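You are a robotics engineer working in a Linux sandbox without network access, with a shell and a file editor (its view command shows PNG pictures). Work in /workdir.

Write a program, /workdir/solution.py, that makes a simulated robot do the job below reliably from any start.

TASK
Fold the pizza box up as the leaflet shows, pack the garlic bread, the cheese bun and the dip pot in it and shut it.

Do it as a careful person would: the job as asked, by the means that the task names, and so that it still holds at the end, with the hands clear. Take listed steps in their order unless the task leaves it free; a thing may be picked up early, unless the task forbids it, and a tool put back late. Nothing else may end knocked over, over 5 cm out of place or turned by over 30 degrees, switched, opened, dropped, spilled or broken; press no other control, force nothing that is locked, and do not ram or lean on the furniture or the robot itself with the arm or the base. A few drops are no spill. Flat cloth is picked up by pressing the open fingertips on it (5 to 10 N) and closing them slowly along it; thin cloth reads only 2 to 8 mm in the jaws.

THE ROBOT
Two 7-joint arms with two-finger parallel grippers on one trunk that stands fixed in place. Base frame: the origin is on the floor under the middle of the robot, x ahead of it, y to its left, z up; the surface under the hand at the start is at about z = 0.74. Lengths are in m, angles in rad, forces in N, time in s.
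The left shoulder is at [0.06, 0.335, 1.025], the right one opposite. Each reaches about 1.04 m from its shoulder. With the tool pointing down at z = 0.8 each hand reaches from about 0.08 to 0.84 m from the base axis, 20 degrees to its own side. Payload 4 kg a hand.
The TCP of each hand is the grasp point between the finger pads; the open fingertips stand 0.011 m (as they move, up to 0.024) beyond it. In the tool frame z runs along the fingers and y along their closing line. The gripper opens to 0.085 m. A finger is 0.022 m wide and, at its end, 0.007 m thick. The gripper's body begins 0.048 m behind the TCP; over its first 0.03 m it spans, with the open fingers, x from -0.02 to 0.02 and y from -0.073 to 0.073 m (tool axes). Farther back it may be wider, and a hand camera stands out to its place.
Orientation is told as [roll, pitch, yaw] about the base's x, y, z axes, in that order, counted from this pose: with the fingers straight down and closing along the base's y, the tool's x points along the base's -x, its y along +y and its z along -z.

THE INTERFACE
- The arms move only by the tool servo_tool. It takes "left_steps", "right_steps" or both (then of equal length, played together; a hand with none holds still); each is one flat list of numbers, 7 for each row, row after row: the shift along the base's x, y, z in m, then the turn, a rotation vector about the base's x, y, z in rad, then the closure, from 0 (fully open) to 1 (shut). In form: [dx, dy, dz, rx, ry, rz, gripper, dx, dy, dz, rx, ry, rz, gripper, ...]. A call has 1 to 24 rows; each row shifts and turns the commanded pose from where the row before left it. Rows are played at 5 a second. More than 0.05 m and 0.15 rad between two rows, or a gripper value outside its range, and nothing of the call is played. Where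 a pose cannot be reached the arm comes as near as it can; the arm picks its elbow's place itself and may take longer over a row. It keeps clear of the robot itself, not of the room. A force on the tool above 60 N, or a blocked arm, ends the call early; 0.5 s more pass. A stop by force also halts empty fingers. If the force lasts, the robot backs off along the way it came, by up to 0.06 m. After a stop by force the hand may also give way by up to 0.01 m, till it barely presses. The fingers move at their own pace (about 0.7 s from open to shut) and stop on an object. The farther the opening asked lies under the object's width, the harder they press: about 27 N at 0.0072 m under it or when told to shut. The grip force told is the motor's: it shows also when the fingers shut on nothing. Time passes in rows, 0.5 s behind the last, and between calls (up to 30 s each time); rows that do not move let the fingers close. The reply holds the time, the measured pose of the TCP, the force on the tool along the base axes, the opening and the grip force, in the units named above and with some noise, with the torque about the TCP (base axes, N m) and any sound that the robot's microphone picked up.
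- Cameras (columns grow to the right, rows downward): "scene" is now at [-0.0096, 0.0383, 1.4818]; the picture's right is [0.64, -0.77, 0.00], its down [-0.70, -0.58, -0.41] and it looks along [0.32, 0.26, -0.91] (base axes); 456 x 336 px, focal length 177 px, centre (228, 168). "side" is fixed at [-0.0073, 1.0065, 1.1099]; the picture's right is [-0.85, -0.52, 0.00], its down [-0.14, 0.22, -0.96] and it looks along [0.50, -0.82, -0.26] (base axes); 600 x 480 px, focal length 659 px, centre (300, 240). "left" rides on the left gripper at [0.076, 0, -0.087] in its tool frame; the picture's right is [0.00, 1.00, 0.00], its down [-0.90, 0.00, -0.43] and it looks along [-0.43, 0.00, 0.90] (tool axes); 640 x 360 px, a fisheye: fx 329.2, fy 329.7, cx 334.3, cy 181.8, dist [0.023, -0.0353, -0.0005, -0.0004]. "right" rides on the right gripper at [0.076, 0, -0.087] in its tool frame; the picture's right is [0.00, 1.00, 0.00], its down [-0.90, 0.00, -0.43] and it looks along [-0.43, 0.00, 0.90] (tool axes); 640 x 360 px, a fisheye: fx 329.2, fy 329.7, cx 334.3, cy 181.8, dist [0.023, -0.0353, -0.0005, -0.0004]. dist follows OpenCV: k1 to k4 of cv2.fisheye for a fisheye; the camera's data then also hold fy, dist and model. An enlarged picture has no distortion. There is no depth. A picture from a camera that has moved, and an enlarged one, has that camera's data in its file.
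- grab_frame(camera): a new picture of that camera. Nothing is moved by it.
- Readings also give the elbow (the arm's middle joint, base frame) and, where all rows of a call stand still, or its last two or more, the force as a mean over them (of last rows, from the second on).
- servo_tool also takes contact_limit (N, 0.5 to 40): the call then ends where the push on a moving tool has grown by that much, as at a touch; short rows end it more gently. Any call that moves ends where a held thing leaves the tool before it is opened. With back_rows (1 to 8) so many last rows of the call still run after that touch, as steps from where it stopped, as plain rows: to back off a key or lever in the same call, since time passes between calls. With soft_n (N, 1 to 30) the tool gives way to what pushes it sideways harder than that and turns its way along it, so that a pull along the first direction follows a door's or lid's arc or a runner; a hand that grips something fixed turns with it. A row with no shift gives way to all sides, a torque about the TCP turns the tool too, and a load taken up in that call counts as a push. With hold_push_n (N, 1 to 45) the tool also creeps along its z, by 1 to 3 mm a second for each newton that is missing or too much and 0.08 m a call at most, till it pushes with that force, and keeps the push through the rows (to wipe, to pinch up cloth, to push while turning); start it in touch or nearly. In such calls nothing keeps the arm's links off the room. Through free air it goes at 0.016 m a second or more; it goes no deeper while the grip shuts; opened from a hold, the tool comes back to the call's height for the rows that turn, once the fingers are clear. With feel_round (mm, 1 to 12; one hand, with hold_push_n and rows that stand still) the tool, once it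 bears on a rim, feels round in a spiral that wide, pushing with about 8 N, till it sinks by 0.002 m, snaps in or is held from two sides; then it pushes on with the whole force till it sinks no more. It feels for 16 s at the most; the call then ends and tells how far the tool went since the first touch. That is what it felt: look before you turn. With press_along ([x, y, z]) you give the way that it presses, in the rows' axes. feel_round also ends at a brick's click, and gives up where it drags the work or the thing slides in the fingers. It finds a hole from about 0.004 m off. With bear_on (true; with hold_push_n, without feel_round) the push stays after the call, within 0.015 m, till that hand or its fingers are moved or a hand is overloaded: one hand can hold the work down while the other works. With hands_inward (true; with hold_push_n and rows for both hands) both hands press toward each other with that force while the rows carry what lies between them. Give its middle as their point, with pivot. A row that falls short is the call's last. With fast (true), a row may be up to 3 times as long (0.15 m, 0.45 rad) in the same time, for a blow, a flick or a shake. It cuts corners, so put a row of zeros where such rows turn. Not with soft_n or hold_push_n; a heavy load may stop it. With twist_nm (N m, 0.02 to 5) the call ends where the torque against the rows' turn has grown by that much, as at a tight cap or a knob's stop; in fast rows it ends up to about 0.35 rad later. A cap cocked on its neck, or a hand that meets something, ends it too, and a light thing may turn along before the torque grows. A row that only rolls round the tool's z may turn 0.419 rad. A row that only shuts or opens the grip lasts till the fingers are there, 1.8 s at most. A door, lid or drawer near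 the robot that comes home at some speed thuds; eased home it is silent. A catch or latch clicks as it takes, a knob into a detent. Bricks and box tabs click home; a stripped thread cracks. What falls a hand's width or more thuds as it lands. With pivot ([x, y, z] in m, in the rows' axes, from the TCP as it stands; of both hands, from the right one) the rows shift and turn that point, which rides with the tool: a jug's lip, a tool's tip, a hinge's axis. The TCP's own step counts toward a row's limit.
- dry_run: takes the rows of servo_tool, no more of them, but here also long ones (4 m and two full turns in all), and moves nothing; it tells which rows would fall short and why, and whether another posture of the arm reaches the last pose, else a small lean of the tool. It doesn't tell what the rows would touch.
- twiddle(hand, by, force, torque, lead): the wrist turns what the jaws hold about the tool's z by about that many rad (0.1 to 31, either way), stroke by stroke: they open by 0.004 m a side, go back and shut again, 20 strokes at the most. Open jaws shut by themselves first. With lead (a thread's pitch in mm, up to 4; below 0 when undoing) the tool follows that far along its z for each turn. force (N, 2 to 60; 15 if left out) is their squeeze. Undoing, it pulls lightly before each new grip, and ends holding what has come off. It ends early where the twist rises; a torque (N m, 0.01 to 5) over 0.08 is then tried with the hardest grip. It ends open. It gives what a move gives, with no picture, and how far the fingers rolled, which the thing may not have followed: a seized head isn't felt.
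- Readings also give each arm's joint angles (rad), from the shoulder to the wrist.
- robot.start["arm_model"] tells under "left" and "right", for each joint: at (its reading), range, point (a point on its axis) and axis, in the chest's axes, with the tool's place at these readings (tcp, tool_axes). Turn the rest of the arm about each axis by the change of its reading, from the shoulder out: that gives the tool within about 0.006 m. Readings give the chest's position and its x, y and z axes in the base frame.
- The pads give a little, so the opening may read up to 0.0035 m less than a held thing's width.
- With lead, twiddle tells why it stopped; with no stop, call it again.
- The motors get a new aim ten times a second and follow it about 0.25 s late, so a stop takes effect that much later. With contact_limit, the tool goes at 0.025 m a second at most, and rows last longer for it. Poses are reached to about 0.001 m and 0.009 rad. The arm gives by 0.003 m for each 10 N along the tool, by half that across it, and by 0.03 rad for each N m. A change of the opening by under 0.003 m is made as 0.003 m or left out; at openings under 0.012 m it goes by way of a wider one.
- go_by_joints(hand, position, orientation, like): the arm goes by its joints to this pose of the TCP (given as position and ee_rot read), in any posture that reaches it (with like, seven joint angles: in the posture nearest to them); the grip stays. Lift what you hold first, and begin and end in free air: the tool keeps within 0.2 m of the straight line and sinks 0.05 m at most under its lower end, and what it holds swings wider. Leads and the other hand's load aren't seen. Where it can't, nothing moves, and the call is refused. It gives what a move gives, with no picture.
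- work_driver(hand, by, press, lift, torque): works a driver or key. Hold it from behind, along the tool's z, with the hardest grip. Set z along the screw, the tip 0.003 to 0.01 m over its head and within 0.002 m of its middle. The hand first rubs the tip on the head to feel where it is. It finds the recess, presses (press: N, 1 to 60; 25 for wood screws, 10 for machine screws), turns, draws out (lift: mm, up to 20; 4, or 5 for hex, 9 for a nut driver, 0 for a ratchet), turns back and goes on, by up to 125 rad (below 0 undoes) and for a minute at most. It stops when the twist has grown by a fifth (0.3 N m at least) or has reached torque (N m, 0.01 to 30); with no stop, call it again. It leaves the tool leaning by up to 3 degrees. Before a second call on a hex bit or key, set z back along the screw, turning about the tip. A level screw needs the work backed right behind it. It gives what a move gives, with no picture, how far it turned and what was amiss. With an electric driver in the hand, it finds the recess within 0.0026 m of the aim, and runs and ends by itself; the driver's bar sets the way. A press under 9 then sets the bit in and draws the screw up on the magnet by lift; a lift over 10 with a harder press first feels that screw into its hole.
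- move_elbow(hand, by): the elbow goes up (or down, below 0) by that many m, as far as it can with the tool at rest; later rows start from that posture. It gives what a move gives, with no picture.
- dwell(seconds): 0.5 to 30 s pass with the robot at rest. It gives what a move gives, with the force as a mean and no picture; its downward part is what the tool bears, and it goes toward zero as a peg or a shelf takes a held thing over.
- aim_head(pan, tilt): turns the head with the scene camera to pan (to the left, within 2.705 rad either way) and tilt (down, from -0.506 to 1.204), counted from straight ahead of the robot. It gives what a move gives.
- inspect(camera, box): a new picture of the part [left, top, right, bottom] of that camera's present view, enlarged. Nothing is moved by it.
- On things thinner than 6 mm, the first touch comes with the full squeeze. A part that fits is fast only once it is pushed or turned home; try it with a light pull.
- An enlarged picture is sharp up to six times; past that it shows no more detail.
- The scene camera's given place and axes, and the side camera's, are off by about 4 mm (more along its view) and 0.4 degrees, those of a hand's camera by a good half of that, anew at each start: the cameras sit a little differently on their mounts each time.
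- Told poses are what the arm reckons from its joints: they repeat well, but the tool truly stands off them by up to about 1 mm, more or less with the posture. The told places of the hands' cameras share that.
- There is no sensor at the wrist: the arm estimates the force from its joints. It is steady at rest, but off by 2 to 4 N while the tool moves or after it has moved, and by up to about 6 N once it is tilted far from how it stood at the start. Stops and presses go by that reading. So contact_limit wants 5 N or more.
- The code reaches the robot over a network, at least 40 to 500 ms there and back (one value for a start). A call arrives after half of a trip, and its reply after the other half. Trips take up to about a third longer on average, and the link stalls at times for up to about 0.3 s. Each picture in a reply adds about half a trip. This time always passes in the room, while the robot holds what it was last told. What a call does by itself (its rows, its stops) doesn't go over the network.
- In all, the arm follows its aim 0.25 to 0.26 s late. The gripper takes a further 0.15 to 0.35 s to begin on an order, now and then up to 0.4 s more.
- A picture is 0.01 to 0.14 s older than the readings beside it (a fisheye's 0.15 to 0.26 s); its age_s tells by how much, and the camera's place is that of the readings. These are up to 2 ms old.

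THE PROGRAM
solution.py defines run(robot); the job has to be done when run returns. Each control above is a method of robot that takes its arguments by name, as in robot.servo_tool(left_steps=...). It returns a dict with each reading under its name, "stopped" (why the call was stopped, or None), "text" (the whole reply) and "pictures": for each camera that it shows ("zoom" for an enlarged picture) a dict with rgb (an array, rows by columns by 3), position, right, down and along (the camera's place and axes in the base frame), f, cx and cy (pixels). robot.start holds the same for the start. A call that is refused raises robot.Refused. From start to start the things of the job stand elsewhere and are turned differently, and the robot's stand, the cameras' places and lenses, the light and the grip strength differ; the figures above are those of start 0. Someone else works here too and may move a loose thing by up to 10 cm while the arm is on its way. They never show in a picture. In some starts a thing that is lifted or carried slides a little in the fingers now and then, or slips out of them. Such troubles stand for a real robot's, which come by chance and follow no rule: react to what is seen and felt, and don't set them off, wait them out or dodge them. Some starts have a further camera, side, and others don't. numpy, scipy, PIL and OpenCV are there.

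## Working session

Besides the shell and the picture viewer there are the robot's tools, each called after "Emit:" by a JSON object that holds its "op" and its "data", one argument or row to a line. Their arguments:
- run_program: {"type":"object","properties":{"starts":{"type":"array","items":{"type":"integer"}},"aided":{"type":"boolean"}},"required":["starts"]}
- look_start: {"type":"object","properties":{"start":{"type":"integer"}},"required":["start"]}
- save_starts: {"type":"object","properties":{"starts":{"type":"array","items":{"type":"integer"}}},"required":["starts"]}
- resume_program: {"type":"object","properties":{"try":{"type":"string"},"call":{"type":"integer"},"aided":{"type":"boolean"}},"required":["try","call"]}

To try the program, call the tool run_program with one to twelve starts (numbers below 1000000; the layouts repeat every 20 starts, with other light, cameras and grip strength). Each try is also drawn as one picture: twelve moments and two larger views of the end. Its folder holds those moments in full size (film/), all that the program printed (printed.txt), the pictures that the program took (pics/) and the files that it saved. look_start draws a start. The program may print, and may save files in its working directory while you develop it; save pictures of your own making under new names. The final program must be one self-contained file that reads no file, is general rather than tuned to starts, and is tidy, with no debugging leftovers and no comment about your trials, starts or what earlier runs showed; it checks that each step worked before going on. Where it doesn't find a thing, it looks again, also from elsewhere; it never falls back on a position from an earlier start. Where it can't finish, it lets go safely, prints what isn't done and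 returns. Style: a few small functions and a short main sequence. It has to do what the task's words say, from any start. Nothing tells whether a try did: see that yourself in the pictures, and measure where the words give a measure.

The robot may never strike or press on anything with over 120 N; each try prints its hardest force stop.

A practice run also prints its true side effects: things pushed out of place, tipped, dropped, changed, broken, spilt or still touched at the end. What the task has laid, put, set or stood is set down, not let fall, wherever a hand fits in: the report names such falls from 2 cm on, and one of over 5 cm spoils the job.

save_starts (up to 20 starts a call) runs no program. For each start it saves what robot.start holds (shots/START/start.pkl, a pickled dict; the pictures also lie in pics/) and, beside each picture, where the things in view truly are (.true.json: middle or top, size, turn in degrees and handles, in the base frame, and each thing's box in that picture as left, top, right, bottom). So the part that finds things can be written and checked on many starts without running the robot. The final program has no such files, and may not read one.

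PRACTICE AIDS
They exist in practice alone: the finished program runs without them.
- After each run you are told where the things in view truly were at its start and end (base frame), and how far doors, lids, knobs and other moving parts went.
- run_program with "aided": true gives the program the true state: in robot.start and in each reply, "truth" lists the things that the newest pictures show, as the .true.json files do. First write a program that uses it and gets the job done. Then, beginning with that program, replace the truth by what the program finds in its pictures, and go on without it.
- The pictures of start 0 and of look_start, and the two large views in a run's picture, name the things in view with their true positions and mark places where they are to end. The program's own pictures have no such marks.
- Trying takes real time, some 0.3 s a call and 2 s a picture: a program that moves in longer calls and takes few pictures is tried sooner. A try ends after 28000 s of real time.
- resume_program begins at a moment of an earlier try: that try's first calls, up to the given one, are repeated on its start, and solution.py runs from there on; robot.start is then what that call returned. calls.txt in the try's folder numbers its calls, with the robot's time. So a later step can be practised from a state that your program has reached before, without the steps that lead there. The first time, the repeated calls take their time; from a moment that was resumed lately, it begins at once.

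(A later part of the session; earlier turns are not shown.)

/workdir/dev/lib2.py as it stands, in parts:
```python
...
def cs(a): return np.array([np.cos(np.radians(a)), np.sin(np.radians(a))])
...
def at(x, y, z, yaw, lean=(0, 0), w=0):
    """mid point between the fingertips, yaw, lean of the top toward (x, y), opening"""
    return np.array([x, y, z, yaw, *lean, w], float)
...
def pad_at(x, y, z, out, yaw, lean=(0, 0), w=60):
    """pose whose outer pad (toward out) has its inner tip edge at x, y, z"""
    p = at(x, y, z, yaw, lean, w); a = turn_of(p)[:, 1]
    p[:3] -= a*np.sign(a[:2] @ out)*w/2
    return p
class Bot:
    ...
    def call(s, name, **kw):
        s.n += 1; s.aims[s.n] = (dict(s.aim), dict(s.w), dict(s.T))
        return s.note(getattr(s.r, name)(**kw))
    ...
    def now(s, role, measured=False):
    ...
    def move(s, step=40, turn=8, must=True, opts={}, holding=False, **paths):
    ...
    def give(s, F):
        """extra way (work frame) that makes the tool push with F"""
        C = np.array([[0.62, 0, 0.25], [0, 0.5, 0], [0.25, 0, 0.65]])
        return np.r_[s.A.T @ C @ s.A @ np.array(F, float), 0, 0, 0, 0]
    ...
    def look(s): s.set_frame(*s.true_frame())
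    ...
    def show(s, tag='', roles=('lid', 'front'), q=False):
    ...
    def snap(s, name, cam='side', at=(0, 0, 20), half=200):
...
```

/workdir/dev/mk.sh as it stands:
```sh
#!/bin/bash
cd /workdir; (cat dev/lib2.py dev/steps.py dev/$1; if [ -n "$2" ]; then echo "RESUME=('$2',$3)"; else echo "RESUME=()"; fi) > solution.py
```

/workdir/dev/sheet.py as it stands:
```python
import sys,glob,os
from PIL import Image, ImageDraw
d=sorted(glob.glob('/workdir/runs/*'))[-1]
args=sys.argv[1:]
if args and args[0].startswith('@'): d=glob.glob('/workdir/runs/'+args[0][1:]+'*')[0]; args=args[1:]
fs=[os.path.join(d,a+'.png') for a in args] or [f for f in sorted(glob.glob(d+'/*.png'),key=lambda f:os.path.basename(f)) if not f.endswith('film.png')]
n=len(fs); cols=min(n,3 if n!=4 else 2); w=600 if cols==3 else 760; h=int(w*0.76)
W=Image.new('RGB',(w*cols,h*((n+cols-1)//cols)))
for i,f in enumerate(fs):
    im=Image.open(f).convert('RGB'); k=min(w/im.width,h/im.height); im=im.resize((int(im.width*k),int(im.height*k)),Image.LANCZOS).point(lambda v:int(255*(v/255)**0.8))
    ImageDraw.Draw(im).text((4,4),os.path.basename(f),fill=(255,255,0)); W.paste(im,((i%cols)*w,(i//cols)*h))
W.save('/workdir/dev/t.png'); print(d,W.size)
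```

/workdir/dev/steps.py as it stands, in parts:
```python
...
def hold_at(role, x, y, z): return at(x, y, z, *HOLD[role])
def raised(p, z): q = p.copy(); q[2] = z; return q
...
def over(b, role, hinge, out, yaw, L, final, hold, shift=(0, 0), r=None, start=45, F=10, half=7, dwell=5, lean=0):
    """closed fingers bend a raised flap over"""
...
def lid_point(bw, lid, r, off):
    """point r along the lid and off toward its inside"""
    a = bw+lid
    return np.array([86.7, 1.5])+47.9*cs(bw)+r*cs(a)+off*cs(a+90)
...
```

Emit:
{"op": "resume_program", "data": {
  "try": "048_start8",
  "call": 236,
  "aided": true
}}

```text
start 8: the program ran to its end; ended at 544 s after 27 calls; force stops 0; side effects: bread box right dust is still touched; bread box left dust is still touched; bread box right side is still touched; picture: runs/050_start8/film.png
truly, at the start (base frame, m): pizza box middle [0.463, 0.09, 0.741], turned -174.0 degrees; garlic bread middle [0.236, 0.094, 0.751], turned -81.0 degrees; pizza box inside top [0.463, 0.089, 0.743], turned -174.0 degrees; cheese bun middle [0.253, -0.045, 0.753], turned 25.0 degrees; dip pot middle [0.229, -0.185, 0.753], turned 29.0 degrees; pizza box left front ear middle [0.555, 0.214, 0.741], turned to -0.0 degrees (shut 90.0, open 0.0); pizza box front wall middle [0.451, 0.2, 0.741], turned to -0.0 degrees (shut 90.0, open 0.0); pizza box wall top middle [0.448, 0.228, 0.741], turned to -0.0 degrees (shut 90.0, open 0.0); pizza box inner wall middle [0.445, 0.254, 0.741], turned to 0.0 degrees (shut 90.0, open 0.0); pizza box left side middle [0.568, 0.102, 0.741], turned to 0.0 degrees (shut 90.0, open 0.0); pizza box lid flap middle [0.498, -0.225, 0.741], turned to 0.0 degrees (shut 90.0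, open 0.0); pizza box right front ear middle [0.346, 0.19, 0.741], turned to -0.0 degrees (shut 90.0, open 0.0); pizza box lid middle [0.487, -0.125, 0.741], turned to 0.0 degrees (shut 90.0, open 0.0); pizza box right side middle [0.358, 0.079, 0.741], turned to 0.0 degrees (shut 90.0, open 0.0); pizza box left lid wing middle [0.582, -0.117, 0.741], turned to 0.0 degrees (shut 90.0, open 0.0); pizza box right lid wing middle [0.392, -0.138, 0.741], turned to 0.0 degrees (shut 90.0, open 0.0)
truly, at the end (base frame, m): pizza box middle [0.45, 0.129, 0.751], turned -164.0 degrees; garlic bread middle [0.462, 0.079, 0.764], turned 16.0 degrees; pizza box inside top [0.451, 0.127, 0.753], turned -164.0 degrees; cheese bun middle [0.411, 0.144, 0.77], turned 38.0 degrees; dip pot middle [0.229, -0.185, 0.753], turned 29.0 degrees; pizza box right lid wing middle [0.389, 0.11, 0.822], turned to 107.5 degrees (shut 90.0, open 0.0); pizza box left lid wing middle [0.551, 0.151, 0.814], turned to 16.7 degrees (shut 90.0, open 0.0); pizza box lid middle [0.462, 0.121, 0.829], turned to 68.1 degrees (shut 90.0, open 0.0); pizza box right side middle [0.375, 0.107, 0.785], turned to 89.3 degrees (shut 90.0, open 0.0); pizza box right front ear middle [0.38, 0.196, 0.781], turned to 89.6 degrees (shut 90.0, open 0.0); pizza box left side middle [0.531, 0.151, 0.765], turned to 88.8 degrees (shut 90.0, open 0.0); pizza box lid flap middle [0.442, 0.197, 0.839], turned to 101.2 degrees (shut 90.0, open 0.0); pizza box wall top middle [0.433, 0.211, 0.799], turned to 85.0 degrees (shut 90.0, open 0.0); pizza box inner wall middle [0.432, 0.206, 0.776], turned to 94.1 degrees (shut 90.0, open 0.0); pizza box front wall middle [0.43, 0.213, 0.775], turned to 89.4 degrees (shut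 90.0, open 0.0); pizza box left front ear middle [0.481, 0.224, 0.769], turned to 89.9 degrees (shut 90.0, open 0.0)
truly, parts that move: pizza box left front ear turns from 90 (shut) to 0 (open) degrees: -0 at the start, -0 to 89.9 on the way, 89.9 at the end; pizza box front wall turns from 90 (shut) to 0 (open) degrees: -0 at the start, -0 to 89.4 on the way, 89.4 at the end; pizza box wall top turns from 90 (shut) to 0 (open) degrees: -0 at the start, -0 to 89.6 on the way, 85 at the end; pizza box inner wall turns from 90 (shut) to 0 (open) degrees: 0 at the start, 0 to 94.1 on the way, 94.1 at the end; pizza box left side turns from 90 (shut) to 0 (open) degrees: 0 at the start, 0 to 89.9 on the way, 88.8 at the end; pizza box lid flap turns from 90 (shut) to 0 (open) degrees: 0 at the start, 0 to 101.3 on the way, 101.2 at the end; pizza box right front ear turns from 90 (shut) to 0 (open) degrees: -0 at the start, -0 to 89.6 on the way, 89.6 at the end; pizza box lid turns from 90 (shut) to 0 (open) degrees: 0 at the start, 0 to 68.1 on the way, 68.1 at the end
#237 start L[  0.4 380.3 200.1] F[ 1  0 -1] o0 F[-36.  -24.6 110.1] F[ 1  2 -3] o62 box[0. 0.] 0.0d t0 bw=37 flw=43 lf=101 nlw=42
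#244 up L[ -0.8  98.9 192.6] F[0 1 0] o0 box[0.4 0.1] 0.1d t0 bw=37 flw=43 l=7 lf=101 nlw=42
#245 V L[ 81.1   3.8 128.5] F[0 2 1] o76 F[ -3.8 -84.7  50.8] F[-2 -1 16] o0 box[0.4 0.1] 0.1d t0 bw=37 flw=43 l=42 lf=101 nlw=42
#248 let go L[ 81.7   3.7 129.3] F[0 1 1] o76 F[  0.1 -83.9  65.6] F[-2  1 -2] o0 box[ 0.6 -0.2] 0.4d t0 bw=37 flw=43 l=42 lf=101 nlw=42
#250 near L[ 81.7   3.9 129.2] F[0 2 1] o76 F[-129.8   -7.1  119.4] F[ 1  1 -2] o0 box[ 0.1 -2.2] 1.2d t0 bw=90 flw=43 l=41 lf=101 nlw=42
#251 x100 L[ 64.7   4.5 130.2] F[3 2 2] o77 F[-111.    -8.1  118.8] F[-1  0 -2] o0 box[ 3.4 -7.9] 3.9d t0 bw=90 flw=47 l=38 lf=101 nlw=50
#252 x92 L[ 57.2   5.9 132.6] F[4 1 1] o77 F[-103.6   -6.5  119.9] F[-3 -1 -2] o0 box[-1.  -7.9] 7.3d t1 bw=90 flw=51 l=37 lf=101 nlw=67
#253 x86 L[ 52.3  11.  136.6] F[5 1 1] o77 F[-97.6  -2.9 124.4] F[-2  0 -3] o0 box[-5.4 -8. ] 9.2d t1 bw=90 flw=51 l=35 lf=101 nlw=82
#254 x81 L[ 47.1  15.7 140.3] F[ 5  2 -1] o77 F[-92.8   1.4 129.2] F[-2  1 -2] o0 box[ -9.  -10.7] 9.7d t0 bw=88 flw=52 l=33 lf=101 nlw=96
#255 x76 L[ 42.6  19.1 142.9] F[ 6  0 -1] o77 F[-88.5   4.7 132.6] F[-3  0 -1] o0 box[-12.8 -13.2] 10.1d t0 bw=86 flw=54 l=33 lf=101 nlw=109
#257 l42 L[ 42.1   6.9 134.6] F[4 0 3] o77 F[-88.1  -4.8 122.2] F[-3  1  0] o0 box[-11.  -11.7] 11.0d t0 bw=87 flw=54 l=39 lf=101 nlw=109
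#258 l48 L[ 41.9  -2.2 126.6] F[4 0 4] o77 F[-88.5 -11.9 112.7] F[-3  1  0] o0 box[-10.1 -10.5] 11.8d t1 bw=87 flw=55 l=45 lf=101 nlw=108
#259 l56 L[ 43.8 -11.9 115.7] F[4 3 6] o77 F[-87.7 -19.2  98.6] F[-3  2 -1] o0 box[-9.6 -9.2] 12.3d t2 bw=88 flw=46 l=52 lf=101 nlw=106
#260 l64 L[ 47.9 -21.1 104.2] F[ 8  0 11] o78 F[-88.6 -26.   82.8] F[-6  1 -2] o0 box[-9.6 -9.2] 12.3d t3 bw=88 flw=34 l=58 lf=101 nlw=105
   ! 261 stopped in row 2 (right hand): the held thing left the tool; the commanded pose is now the measured one
#262 l70 L[ 48.1 -26.3  89.6] F[ 7 -2 12] o78 F[-89.3 -28.6  70.1] F[-6  3  2] o0 box[-12.7  -6.4] 13.3d t7 bw=88 flw=17 l=68 lf=101 nlw=108
```

```bash
cd /workdir; python3 dev/sheet.py a b c
```

```text
/workdir/runs/050_start8 (1800, 456)
```

View /workdir/dev/t.png

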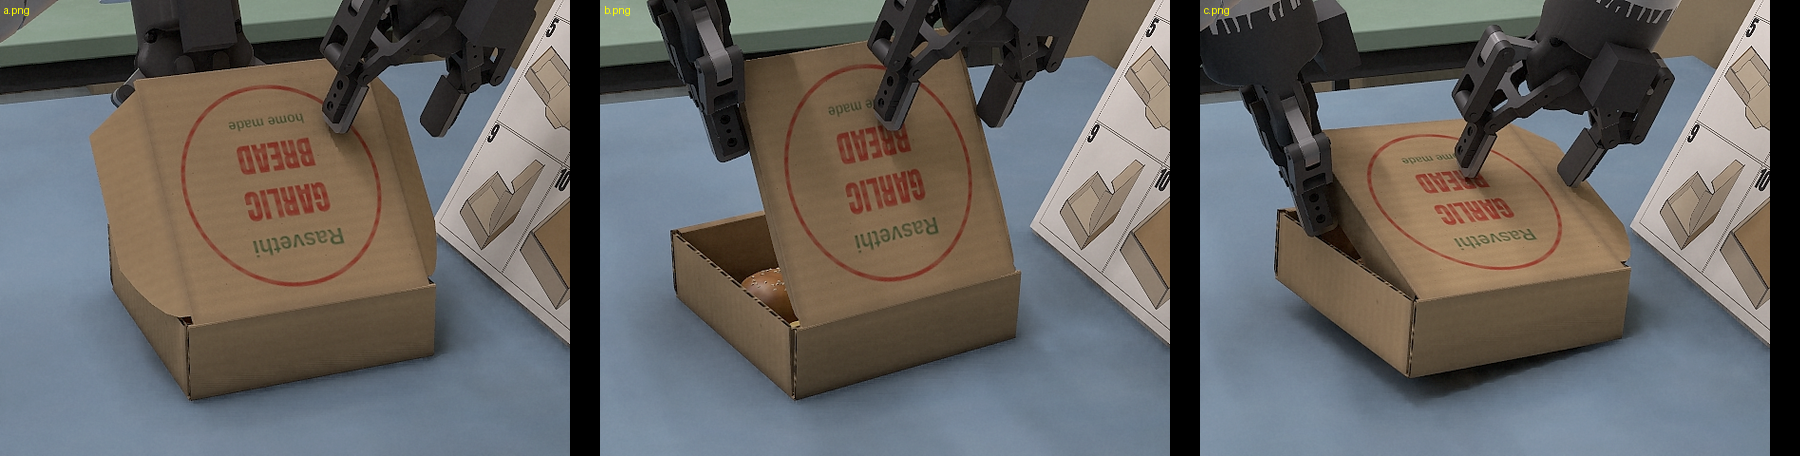

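```bash
cd /workdir; for r in 040 041 042 043 044; do echo "== $r"; grep -E "done|half|over" runs/${r}_start8/printed.txt | sed -E 's/[LF]\[[^]]*\] F\[[^]]*\] o[0-9]+//g' | cut -c1-110; done
```

```text
== 040
#135 done box[-0.9 -2.1] -0.0d t0 fbe=91 nbe=-19
#141 done box[-1.4 -2. ] -0.0d t0 fbe=91 nbe=90
#153 half box[-3.7  1.9] 1.4d t0 fbe=91 nbe=90 nlw=55
#157 over   box[ 0.6 -2. ] 1.2d t0 fbe=91 nbe=90 nlw=136
#159 done box[-0.2 -2.7] 1.1d t0 fbe=91 nbe=90 nlw=79
#171 half box[2.1 2.1] -0.7d t0 fbe=91 flw=56 nbe=90 nlw=79
#175 over   box[1.  0.8] -0.6d t0 fbe=91 flw=142 nbe=90 nlw=79
#177 done box[0.  0.3] -0.7d t0 fbe=91 flw=82 nbe=90 nlw=79
#188 half box[0. 0.] 0.0d t0 fbe=91 flw=82 lf=58 nbe=90 nlw=79
#192 over   box[0. 0.] 0.0d t0 fbe=91 flw=82 lf=162 nbe=90 nlw=79
#194 done box[-0.7 -0.3] -0.1d t0 fbe=91 flw=82 lf=95 nbe=90 nlw=79
== 041
== 042
== 043
#201 over   box[0. 0.] 0.0d t0 flw=82 lf=95 nlw=161
#203 done box[-0.8 -0.3] -0.1d t0 flw=82 lf=95 nlw=95
#209 over   box[0.2 0.2] -0.0d t0 flw=163 lf=95 nlw=95
#211 done box[-0.6 -0.1] -0.2d t0 flw=98 lf=95 nlw=95
== 044
```

```bash
cd /workdir; cat >> dev/steps.py <<'EOF'
def raise_back2(b, fl):
    h = lambda z, F=0: hold_at('front', 0, -40, z)+b.give([0, 0, -F])
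    G = lambda a, w, d=16: at(0, *(lid_point(a, 0, 163.2, 0)+d*cs(a+fl)), 0, (0, 90-fl-a*1.1), w)
    b.move(front=h(110), lid=G(0, 30, 120)); b.move(front=h(15), lid=G(0, 30), step=20); b.move(front=h(7, 22), lid=[G(0, 0)]*6, step=5)
    for a in (15, 30, 42):
        b.move(lid=G(a, 0), step=12); b.show(f'a{a}', ['lid'])
    b.call('dwell', seconds=3)
    b.move(lid=[G(30, 0), G(20, 0)]+[G(20, 30)]*5+[G(20, 30, 80)], step=12); b.show('rel', ['lid'])
    P = lambda a: at(0, *(lid_point(a, 0, 163, -1.5)+[11, -20]), 90, (0, 15))
    q = P(10); q[1] += 50
    b.move(lid=[raised(q, 200), q, P(10)]+[P(a) for a in range(20, 91, 10)], step=15); b.call('dwell', seconds=5); b.show('up', ['lid'])
    b.move(lid=[P(a) for a in range(80, 39, -10)], step=15); b.move(front=[h(15), h(110)]); b.show('rel', ['lid'])
def brace(l, w=80, zb=36, yb=88.2):
    """back pad on the back wall, front fingertip on the lid"""
    B = np.array([yb, zb]); p0 = lid_point(90, l, 0, -1.5)-B; d = cs(90+l)
    r = -p0 @ d+np.sqrt((p0 @ d)**2-p0 @ p0+w*w); A = B+p0+r*d; c = (B-A)/w
    return at(0, *(A+B)/2, 0, (0, np.degrees(np.arctan2(-c[1], c[0]))), w)
EOF
cat > dev/e19.py <<'EOF'
def main(b):
    b.watch = ('bw', 'l', 'flw', 'nlw', 'lf')
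    b.move(front=hold_at('front', 0, 100, 120)); b.move(lid=at(0, 350, 120, 90))
    for s in (1, -1):
        over(b, 'lid', (s*77, 0), (s, 0), 90, 39, 163, (-s*30, 150), (0, 255), F=6); b.look()
    b.move(front=hold_at('front', 0, -20, 120))
    raise_back2(b, 58); b.look(); b.show('raised')
    h = lambda z, F=0: at(0, -85, z, -270, (0, -33))+b.give([0, 0, -F])
    b.move(front=[hold_at('front', 0, -130, 130), h(130), h(62)]); b.move(front=h(53, 18), step=5)
    P = lambda a: at(0, *(lid_point(a, 0, 163, -1.5)+[11, -20]), 90, (0, 15))
    b.move(lid=[P(a) for a in range(40, 91, 10)], step=15); b.show('up')
    T = lambda l, r, lean, w, yaw: pad_at(0, *lid_point(90, l, r, -1.5-7*(lean < 90-l)), (0, -1), yaw, (0, lean), w)
    b.move(lid=[at(0, *lid_point(90, 15, 135, -11), 45, (0, 25)), T(25, 120, 35, 0, 0), T(35, 100, 45, 40, 0), brace(44)], step=10); b.show('brace')
    b.snap('a', 'side', (0, 30, 80), 180)
    b.move(front=[h(62), at(0, -150, 80, -270, (0, -15))], step=10); b.show('let go')
    b.move(lid=[brace(55), brace(65)], step=6); b.show('65')
    b.snap('b', 'side', (0, 0, 60), 180)
EOF
dev/mk.sh e19.py 040 188
```

```text
(no output)
```

Emit:
{"op": "resume_program", "data": {
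  "try": "040_start8",
  "call": 188,
  "aided": true
}}

```text
start 8: the program ran to its end; ended at 412 s after 10 calls; force stops 1, the hardest at 63 N; side effects: none; picture: runs/051_start8/film.png
truly, at the start (base frame, m): pizza box middle [0.463, 0.09, 0.741], turned -174.0 degrees; garlic bread middle [0.236, 0.094, 0.751], turned -81.0 degrees; pizza box inside top [0.463, 0.089, 0.743], turned -174.0 degrees; cheese bun middle [0.253, -0.045, 0.753], turned 25.0 degrees; dip pot middle [0.229, -0.185, 0.753], turned 29.0 degrees; pizza box left front ear middle [0.555, 0.214, 0.741], turned to -0.0 degrees (shut 90.0, open 0.0); pizza box front wall middle [0.451, 0.2, 0.741], turned to -0.0 degrees (shut 90.0, open 0.0); pizza box wall top middle [0.448, 0.228, 0.741], turned to -0.0 degrees (shut 90.0, open 0.0); pizza box inner wall middle [0.445, 0.254, 0.741], turned to 0.0 degrees (shut 90.0, open 0.0); pizza box left side middle [0.568, 0.102, 0.741], turned to 0.0 degrees (shut 90.0, open 0.0); pizza box lid flap middle [0.498, -0.225, 0.741], turned to 0.0 degrees (shut 90.0, open 0.0); pizza box right front ear middle [0.346, 0.19, 0.741], turned to -0.0 degrees (shut 90.0, open 0.0); pizza box lid middle [0.487, -0.125, 0.741], turned to 0.0 degrees (shut 90.0, open 0.0); pizza box right side middle [0.358, 0.079, 0.741], turned to 0.0 degrees (shut 90.0, open 0.0); pizza box left lid wing middle [0.582, -0.117, 0.741], turned to 0.0 degrees (shut 90.0, open 0.0); pizza box right lid wing middle [0.392, -0.138, 0.741], turned to 0.0 degrees (shut 90.0, open 0.0)
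truly, at the end (base frame, m): pizza box middle [0.462, 0.122, 0.742], turned -177.0 degrees; garlic bread middle [0.236, 0.094, 0.751], turned -81.0 degrees; pizza box inside top [0.462, 0.12, 0.743], turned -177.0 degrees; cheese bun middle [0.253, -0.045, 0.753], turned 25.0 degrees; dip pot middle [0.229, -0.185, 0.753], turned 29.0 degrees; pizza box right lid wing middle [0.394, -0.102, 0.76], turned to 79.0 degrees (shut 90.0, open 0.0); pizza box right back ear middle [0.412, 0.036, 0.766], turned to 89.6 degrees (shut 90.0, open 0.0); pizza box back wall middle [0.468, 0.012, 0.742], turned to -0.0 degrees (shut 90.0, open 0.0); pizza box lid flap middle [0.48, -0.185, 0.758], turned to 58.1 degrees (shut 90.0, open 0.0); pizza box lid middle [0.475, -0.094, 0.741], turned to 0.0 degrees (shut 90.0, open 0.0); pizza box left back ear middle [0.521, 0.043, 0.766], turned to 91.1 degrees (shut 90.0, open 0.0); pizza box right side middle [0.38, 0.117, 0.766], turned to 89.2 degrees (shut 90.0, open 0.0); pizza box left lid wing middle [0.55, -0.092, 0.76], turned to 96.2 degrees (shut 90.0, open 0.0); pizza box left side middle [0.543, 0.127, 0.766], turned to 89.9 degrees (shut 90.0, open 0.0); pizza box wall top middle [0.457, 0.206, 0.79], turned to 89.6 degrees (shut 90.0, open 0.0); pizza box inner wall middle [0.457, 0.202, 0.766], turned to 89.5 degrees (shut 90.0, open 0.0)
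truly, parts that move: pizza box left front ear turns from 90 (shut) to 0 (open) degrees: -0 at the start, -0 to -0 on the way, -0 at the end; pizza box front wall turns from 90 (shut) to 0 (open) degrees: -0 at the start, -0 to 89.4 on the way, 89.4 at the end; pizza box wall top turns from 90 (shut) to 0 (open) degrees: -0 at the start, -0 to 89.7 on the way, 89.6 at the end; pizza box inner wall turns from 90 (shut) to 0 (open) degrees: 0 at the start, 0 to 89.5 on the way, 89.5 at the end; pizza box left side turns from 90 (shut) to 0 (open) degrees: 0 at the start, 0 to 89.9 on the way, 89.9 at the end; pizza box lid flap turns from 90 (shut) to 0 (open) degrees: 0 at the start, 0 to 117.3 on the way, 58.1 at the end; pizza box right front ear turns from 90 (shut) to 0 (open) degrees: -0 at the start, -0 to 89.6 on the way, 89.6 at the end; pizza box lid turns from 90 (shut) to 0 (open) degrees: 0 at the start, 0 to 0.1 on the way, 0 at the end
#195 over L[ 55.1 254.8  10. ] F[3 0 3] o0 F[-31.  151.1   6.7] F[-1 -4 25] o0 box[0. 0.] 0.0d t0 flw=163 lf=58 nlw=79
#197 done box[-0.9 -0.5] -0.0d t0 flw=96 lf=58 nlw=79
   ! 198 stops so far: 1, the hardest at 63 N | stopped in row 7 (right hand): the force on the tool passed its limit at 63 N (the readings are from after the stop) (hand on the other arm); the commanded pose is now the measured one
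#198 ABORT L[-68.4 246.4  80.4] F[ 0 -2 -5] o9 F[-55.7 135.5  84.9] F[-1  0 -4] o0 box[0. 0.] 0.0d t0 flw=96 lf=58 nlw=79
TROUBLE move
```

```bash
cd /workdir; python3 - <<'EOF'
s=open('dev/e19.py').read()
s=s.replace("""    b.move(front=hold_at('front', 0, 100, 120)); b.move(lid=at(0, 350, 120, 90))
    for s in (1, -1):
""","""    for s in (-1,):
        b.move(front=hold_at('front', -s*30, 80, 120)); b.move(lid=at(s*100, 300, 120, 90))
""")
open('dev/e19.py','w').write(s)
EOF
dev/mk.sh e19.py 051 197
```

```text
(no output)
```

Emit:
{"op": "resume_program", "data": {
  "try": "051_start8",
  "call": 197,
  "aided": true
}}

```text
start 8: the program ran to its end; ended at 501 s after 34 calls; force stops 0; side effects: bread box lid is still touched; picture: runs/052_start8/film.png
truly, at the start (base frame, m): pizza box middle [0.463, 0.09, 0.741], turned -174.0 degrees; garlic bread middle [0.236, 0.094, 0.751], turned -81.0 degrees; pizza box inside top [0.463, 0.089, 0.743], turned -174.0 degrees; cheese bun middle [0.253, -0.045, 0.753], turned 25.0 degrees; dip pot middle [0.229, -0.185, 0.753], turned 29.0 degrees; pizza box left front ear middle [0.555, 0.214, 0.741], turned to -0.0 degrees (shut 90.0, open 0.0); pizza box front wall middle [0.451, 0.2, 0.741], turned to -0.0 degrees (shut 90.0, open 0.0); pizza box wall top middle [0.448, 0.228, 0.741], turned to -0.0 degrees (shut 90.0, open 0.0); pizza box inner wall middle [0.445, 0.254, 0.741], turned to 0.0 degrees (shut 90.0, open 0.0); pizza box left side middle [0.568, 0.102, 0.741], turned to 0.0 degrees (shut 90.0, open 0.0); pizza box lid flap middle [0.498, -0.225, 0.741], turned to 0.0 degrees (shut 90.0, open 0.0); pizza box right front ear middle [0.346, 0.19, 0.741], turned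 to -0.0 degrees (shut 90.0, open 0.0); pizza box lid middle [0.487, -0.125, 0.741], turned to 0.0 degrees (shut 90.0, open 0.0); pizza box right side middle [0.358, 0.079, 0.741], turned to 0.0 degrees (shut 90.0, open 0.0); pizza box left lid wing middle [0.582, -0.117, 0.741], turned to 0.0 degrees (shut 90.0, open 0.0); pizza box right lid wing middle [0.392, -0.138, 0.741], turned to 0.0 degrees (shut 90.0, open 0.0)
truly, at the end (base frame, m): pizza box middle [0.459, 0.136, 0.741], turned -176.0 degrees; garlic bread middle [0.236, 0.094, 0.751], turned -81.0 degrees; cheese bun middle [0.253, -0.045, 0.753], turned 25.0 degrees; dip pot middle [0.229, -0.185, 0.753], turned 29.0 degrees; pizza box back wall middle [0.464, 0.05, 0.766], turned to 90.5 degrees (shut 90.0, open 0.0); pizza box lid middle [0.46, 0.12, 0.832], turned to 57.9 degrees (shut 90.0, open 0.0); pizza box right back ear middle [0.41, 0.05, 0.766], turned to 90.1 degrees (shut 90.0, open 0.0); pizza box left back ear middle [0.519, 0.057, 0.766], turned to 91.1 degrees (shut 90.0, open 0.0); pizza box lid flap middle [0.455, 0.207, 0.866], turned to 58.2 degrees (shut 90.0, open 0.0); pizza box wall top middle [0.454, 0.22, 0.79], turned to 89.6 degrees (shut 90.0, open 0.0); pizza box front wall middle [0.454, 0.223, 0.766], turned to 89.4 degrees (shut 90.0, open 0.0); pizza box inner wall middle [0.454, 0.216, 0.766], turned to 89.5 degrees (shut 90.0, open 0.0); pizza box right lid wing middle [0.384, 0.128, 0.818], turned to 95.5 degrees (shut 90.0, open 0.0); pizza box left lid wing middle [0.534, 0.137, 0.818], turned to 96.1 degrees (shut 90.0, open 0.0); pizza box right side middle [0.377, 0.131, 0.766], turned to 89.2 degrees (shut 90.0, open 0.0); pizza box left side middle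 [0.54, 0.142, 0.766], turned to 89.9 degrees (shut 90.0, open 0.0)
truly, parts that move: pizza box left front ear turns from 90 (shut) to 0 (open) degrees: -0 at the start, -0 to -0 on the way, -0 at the end; pizza box front wall turns from 90 (shut) to 0 (open) degrees: -0 at the start, -0 to 89.4 on the way, 89.4 at the end; pizza box wall top turns from 90 (shut) to 0 (open) degrees: -0 at the start, -0 to 89.6 on the way, 89.6 at the end; pizza box inner wall turns from 90 (shut) to 0 (open) degrees: 0 at the start, 0 to 89.5 on the way, 89.5 at the end; pizza box left side turns from 90 (shut) to 0 (open) degrees: 0 at the start, 0 to 89.9 on the way, 89.9 at the end; pizza box lid flap turns from 90 (shut) to 0 (open) degrees: 0 at the start, 0 to 59.3 on the way, 58.2 at the end; pizza box right front ear turns from 90 (shut) to 0 (open) degrees: -0 at the start, -0 to 89.7 on the way, 89.6 at the end; pizza box lid turns from 90 (shut) to 0 (open) degrees: 0 at the start, -0.8 to 57.9 on the way, 57.9 at the end
#204 over L[-55.6 254.3  10.4] F[2 2 5] o0 F[ 28.5 150.8   6.6] F[-1 -4 20] o0 box[-0.1  0.1] 0.0d t0 flw=96 lf=58 nlw=162
#206 done box[-0.8 -0.2] -0.2d t0 flw=96 lf=58 nlw=96
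#211 a15 L[ -0.9 294.2  71.8] F[ 0  2 -1] o3 box[-0.3 -0. ] -0.2d t0 flw=96 l=8 lf=57 nlw=96
#212 a30 L[ -1.2 268.6 122.8] F[ 1 -2 -4] o3 box[-0.3 -0. ] -0.2d t0 flw=96 l=12 lf=58 nlw=96
#213 a42 L[ -1.5 238.9 158.4] F[ 0 -4 -5] o3 box[-0.3 -0. ] -0.2d t0 flw=96 l=10 lf=59 nlw=96
#215 rel L[ -1.  301.  152.4] F[ 1  1 -1] o30 box[-0.2  0.3] 0.2d t0 bw=11 flw=96 l=-1 lf=58 nlw=96
#219 up L[ -0.5  98.3 193.7] F[ 0  1 -1] o0 box[-0.2  0.3] 0.2d t0 bw=83 flw=96 l=10 lf=58 nlw=96
#221 rel L[  0.4 258.9 116. ] F[ 0  1 -1] o0 box[-0.8 -0.1] -0.2d t0 bw=83 flw=96 lf=58 nlw=96
#221 raised L[  1.9 258.9 116. ] F[ 0  1 -1] o0 F[  1.8 -39.8 111.1] F[ 1  1 -1] o0 box[0. 0.] 0.0d t0 bw=83 flw=96 lf=58 nlw=96
#225 up L[ -0.8  97.1 193.1] F[0 1 0] o0 F[ -1.6 -85.8  51. ] F[-1 -2 21] o0 box[-0.  -1.3] 0.3d t0 bw=85 flw=96 l=7 lf=58 nlw=96
#226 brace L[-0.1 62.2 69.2] F[0 2 1] o81 F[ -1.6 -85.7  51. ] F[ 0 -2 21] o0 box[ 0.3 -0.9] -0.0d t0 bw=90 flw=96 l=42 lf=58 nlw=96
#229 let go L[-0.  62.  69.4] F[0 2 2] o81 F[   0.9 -151.1   80.8] F[0 1 0] o0 box[-0.3 -2.7] 0.4d t0 bw=90 flw=96 l=42 lf=58 nlw=96
#230 65 L[-0.2 53.9 59.9] F[0 2 1] o81 F[   0.8 -150.9   80.6] F[0 0 0] o0 box[ -0.2 -13.7] 0.3d t0 bw=90 flw=96 l=58 lf=58 nlw=96
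```

```bash
cd /workdir; python3 dev/sheet.py a b
```

```text
/workdir/runs/052_start8 (1520, 577)
```

View /workdir/dev/t.png

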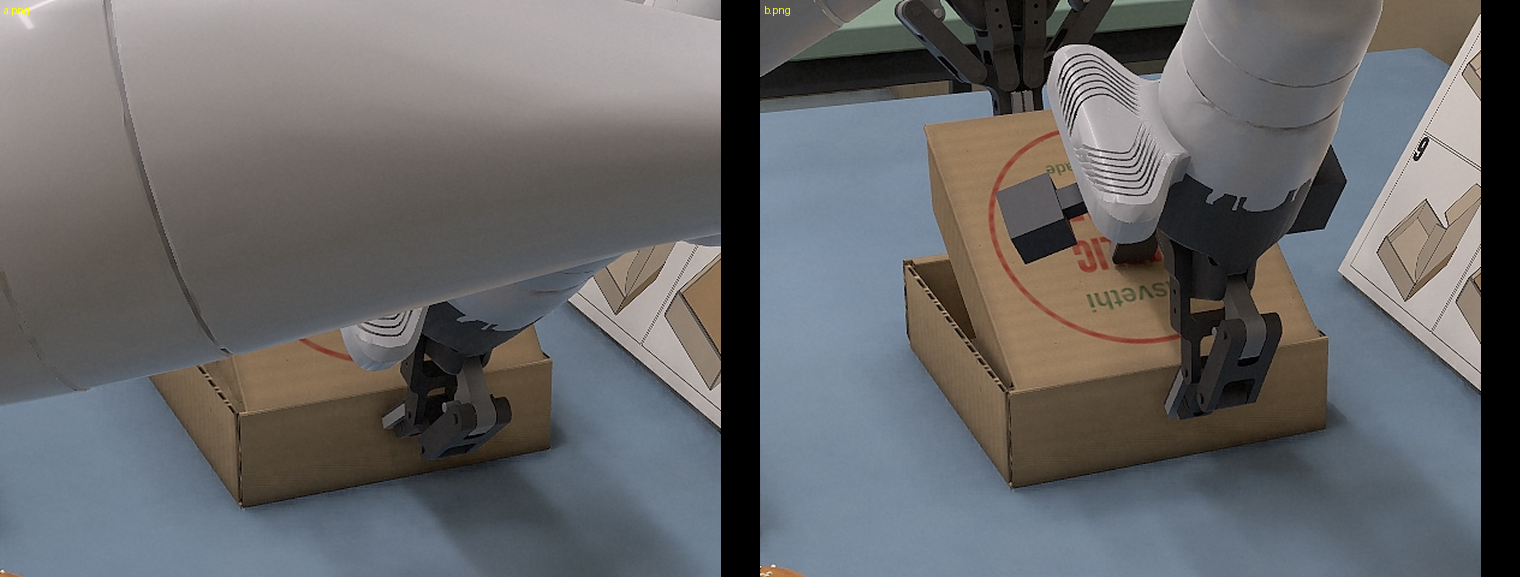

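```bash
cd /workdir; cat >> dev/steps.py <<'EOF'
def brace2(l, r=62, zb=36, yb=88.2):
    B = np.array([yb, zb]); A = lid_point(90, l, r, -1.5); w = np.linalg.norm(B-A); c = (B-A)/w
    return at(0, *(A+B)/2, 0, (0, np.degrees(np.arctan2(-c[1], c[0]))), w)
def flap_tip(l, f, d=39): return lid_point(90, l, 163.2, 0)+d*cs(90+l+f)+1.5*cs(l+f)
EOF
cat > dev/e20.py <<'EOF'
def main(b):
    b.watch = ('bw', 'l', 'lf')
    b.show('start')
    b.move(lid=[brace2(58, 58), brace2(66, 58)], step=4); b.show('66')
    F = lambda l, f, lean=0: at(0, *(flap_tip(l, f)+[-11, -10]), -270, (0, -lean))
    b.move(front=[at(0, -150, 80, -270), F(66, 45)], step=15)
    for l, f in ((66, 60), (66, 75), (66, 88), (68, 95), (72, 98), (74, 98)):
        b.move(lid=brace2(l, 58), front=F(l, f), step=4); b.show(f'{l},{f}')
    b.snap('a', 'scene', (0, -40, 60), 150)
    for l in (77, 80, 83):
        b.move(lid=brace2(l, 58), front=at(0, -87, 53, -270, (0, -5)), step=4); b.show(f'{l}')
    b.move(front=at(0, -110, 75, -270, (0, -5)), step=6); b.show('off')
    b.move(front=[at(0, -110, 110, -270), at(0, -60, 110, -270), at(0, -60, 70, -270)], step=15)
    for z in (60, 54, 50, 46):
        b.move(lid=brace2(np.interp(z, [50, 70], [90, 83]), 58), front=at(0, -60, z, -270), step=3); b.show(f'z{z}')
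    b.call('dwell', seconds=5)
    b.move(front=at(0, -60, 120, -270), lid=raised(b.now('lid'), 150)+[0, 30, 0, 0, 0, 0, 0], step=10); b.show('rel')
    b.move(front=at(0, -250, 200, -270), lid=at(0, 300, 250, 0)); b.call('dwell', seconds=20); b.show('later')
    b.snap('b', 'side', (0, 0, 40), 150); b.snap('c', 'scene', (0, 0, 40), 150)
EOF
dev/mk.sh e20.py 052 231
```

```text
(no output)
```

Emit:
{"op": "resume_program", "data": {
  "try": "052_start8",
  "call": 231,
  "aided": true
}}

```text
start 8: the program ran to its end; ended at 559 s after 27 calls; force stops 0; side effects: none; picture: runs/053_start8/film.png
truly, at the start (base frame, m): pizza box middle [0.463, 0.09, 0.741], turned -174.0 degrees; garlic bread middle [0.236, 0.094, 0.751], turned -81.0 degrees; pizza box inside top [0.463, 0.089, 0.743], turned -174.0 degrees; cheese bun middle [0.253, -0.045, 0.753], turned 25.0 degrees; dip pot middle [0.229, -0.185, 0.753], turned 29.0 degrees; pizza box left front ear middle [0.555, 0.214, 0.741], turned to -0.0 degrees (shut 90.0, open 0.0); pizza box front wall middle [0.451, 0.2, 0.741], turned to -0.0 degrees (shut 90.0, open 0.0); pizza box wall top middle [0.448, 0.228, 0.741], turned to -0.0 degrees (shut 90.0, open 0.0); pizza box inner wall middle [0.445, 0.254, 0.741], turned to 0.0 degrees (shut 90.0, open 0.0); pizza box left side middle [0.568, 0.102, 0.741], turned to 0.0 degrees (shut 90.0, open 0.0); pizza box lid flap middle [0.498, -0.225, 0.741], turned to 0.0 degrees (shut 90.0, open 0.0); pizza box right front ear middle [0.346, 0.19, 0.741], turned to -0.0 degrees (shut 90.0, open 0.0); pizza box lid middle [0.487, -0.125, 0.741], turned to 0.0 degrees (shut 90.0, open 0.0); pizza box right side middle [0.358,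 0.079, 0.741], turned to 0.0 degrees (shut 90.0, open 0.0); pizza box left lid wing middle [0.582, -0.117, 0.741], turned to 0.0 degrees (shut 90.0, open 0.0); pizza box right lid wing middle [0.392, -0.138, 0.741], turned to 0.0 degrees (shut 90.0, open 0.0)
truly, at the end (base frame, m): pizza box middle [0.458, 0.145, 0.741], turned -176.0 degrees; garlic bread middle [0.236, 0.094, 0.751], turned -81.0 degrees; pizza box inside top [0.458, 0.143, 0.743], turned -176.0 degrees; cheese bun middle [0.253, -0.045, 0.753], turned 25.0 degrees; dip pot middle [0.229, -0.185, 0.753], turned 29.0 degrees; pizza box wall top middle [0.453, 0.228, 0.79], turned to 89.7 degrees (shut 90.0, open 0.0); pizza box front wall middle [0.452, 0.231, 0.766], turned to 89.4 degrees (shut 90.0, open 0.0); pizza box inner wall middle [0.453, 0.224, 0.766], turned to 89.5 degrees (shut 90.0, open 0.0); pizza box right front ear middle [0.4, 0.225, 0.766], turned to 89.6 degrees (shut 90.0, open 0.0); pizza box lid flap middle [0.453, 0.22, 0.765], turned to 85.5 degrees (shut 90.0, open 0.0); pizza box lid middle [0.458, 0.138, 0.787], turned to 94.2 degrees (shut 90.0, open 0.0); pizza box left side middle [0.539, 0.15, 0.766], turned to 89.9 degrees (shut 90.0, open 0.0); pizza box left lid wing middle [0.533, 0.145, 0.768], turned to 95.7 degrees (shut 90.0, open 0.0); pizza box right side middle [0.376, 0.14, 0.766], turned to 89.5 degrees (shut 90.0, open 0.0); pizza box right lid wing middle [0.383, 0.136, 0.768], turned to 95.0 degrees (shut 90.0, open 0.0); pizza box back wall middle [0.463, 0.057, 0.766], turned to 87.5 degrees (shut 90.0, open 0.0)
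truly, parts that move: pizza box left front ear turns from 90 (shut) to 0 (open) degrees: -0 at the start, -0 to -0 on the way, -0 at the end; pizza box front wall turns from 90 (shut) to 0 (open) degrees: -0 at the start, -0 to 89.4 on the way, 89.4 at the end; pizza box wall top turns from 90 (shut) to 0 (open) degrees: -0 at the start, -0 to 89.7 on the way, 89.7 at the end; pizza box inner wall turns from 90 (shut) to 0 (open) degrees: 0 at the start, 0 to 89.5 on the way, 89.5 at the end; pizza box left side turns from 90 (shut) to 0 (open) degrees: 0 at the start, 0 to 89.9 on the way, 89.9 at the end; pizza box lid flap turns from 90 (shut) to 0 (open) degrees: 0 at the start, 0 to 108.7 on the way, 85.5 at the end; pizza box right front ear turns from 90 (shut) to 0 (open) degrees: -0 at the start, -0 to 89.6 on the way, 89.6 at the end; pizza box lid turns from 90 (shut) to 0 (open) degrees: 0 at the start, -0.8 to 94.2 on the way, 94.2 at the end
#232 start L[-0.5 67.8 59.7] F[0 2 1] o81 F[   1.4 -136.9   80.2] F[0 1 0] o0 box[0. 0.] 0.0d t0 bw=90 l=58 lf=58
#233 66 L[ 0.  59.9 56.3] F[2 1 0] o68 F[   1.4 -136.9   80.3] F[0 0 0] o0 box[-0.7 -8.2] 0.5d t0 bw=90 l=60 lf=58
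#235 66,60 L[ 0.2 59.9 56.5] F[2 2 1] o68 F[   0.7 -106.5   84.7] F[ 0 -1  0] o0 box[-0.6 -9.2] 0.5d t0 bw=90 l=60 lf=70
#236 66,75 L[ 0.  59.8 56.4] F[2 2 1] o68 F[  0.3 -99.6  76.9] F[0 0 0] o0 box[-0.6 -8.6] 0.4d t0 bw=90 l=60 lf=84
#237 66,88 L[ 0.  60.1 56.4] F[1 2 0] o68 F[  0.1 -92.1  71.8] F[ 2 -1 -1] o0 box[-0.7 -8.2] 0.5d t0 bw=90 l=61 lf=96
#238 68,95 L[ 0.1 59.3 55.9] F[1 2 2] o68 F[  1.  -89.5  64.4] F[ 1  0 -1] o0 box[-0.7 -8.2] -0.2d t0 bw=90 l=64 lf=102
#239 72,98 L[ 0.1 57.6 54.4] F[0 4 3] o66 F[  0.5 -89.1  52.2] F[ 0 -1 -1] o0 box[-0.7 -7.8] -0.1d t0 bw=90 l=68 lf=105
#240 74,98 L[ 0.1 57.5 54.6] F[-1  4  5] o66 F[  0.7 -89.2  50.6] F[-1 -1  7] o0 box[-0.7 -7.8] -0.1d t0 bw=89 l=70 lf=104
#243 77 L[-0.  57.4 52.7] F[0 1 3] o66 F[  0.2 -88.3  53.1] F[ 1 -1 -3] o0 box[-0.4 -7.7] 0.2d t0 bw=90 l=73 lf=108
#244 80 L[ 0.2 56.8 51.3] F[0 3 5] o66 F[  0.6 -88.8  53. ] F[ 1 -1 -2] o0 box[-0.1 -7.3] 0.2d t0 bw=90 l=75 lf=109
#245 83 L[ 0.2 56.4 50.5] F[0 3 5] o63 F[  0.4 -88.8  52.9] F[ 1  0 -3] o0 box[-0.1 -7.3] 0.2d t0 bw=88 l=81 lf=107
#246 off L[ 0.4 56.7 48.1] F[1 3 3] o63 F[   1.  -110.7   75.7] F[ 1  2 -1] o0 box[ 0.  -8.3] 0.2d t0 bw=87 l=84 lf=92
#248 z60 L[ 0.  56.8 45.2] F[ 0  0 -2] o62 F[  0.1 -61.   60.9] F[0 3 0] o0 box[-1.  -8.4] 0.2d t0 bw=87 l=89 lf=90
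#249 z54 L[-0.3 57.  44.6] F[ 0  1 -1] o62 F[  0.  -60.8  54.3] F[0 2 0] o0 box[-1.  -8.4] 0.2d t0 bw=87 l=91 lf=88
#250 z50 L[-0.6 57.2 43.9] F[1 1 0] o62 F[  0.1 -60.9  51. ] F[0 2 0] o0 box[-1.  -8.4] 0.2d t0 bw=87 l=92 lf=87
#251 z46 L[-0.5 57.  44. ] F[1 1 0] o62 F[  0.3 -60.9  46.6] F[0 1 0] o0 box[-1.  -8.4] 0.2d t0 bw=88 l=94 lf=86
#253 rel L[ -1.   86.7 150.6] F[ 0  1 -2] o62 F[  0.5 -60.5 120.7] F[ 1  1 -3] o0 box[-1.  -8.4] 0.2d t0 bw=88 l=94 lf=86
#255 later L[ -1.5 297.9 250.1] F[ 1  0 -1] o0 F[   0.2 -250.4  200.6] F[2 0 0] o0 box[-0.8 -8.5] 0.1d t0 bw=88 l=94 lf=86
```

```bash
cd /workdir; python3 dev/sheet.py a b c
```

```text
/workdir/runs/053_start8 (1800, 456)
```

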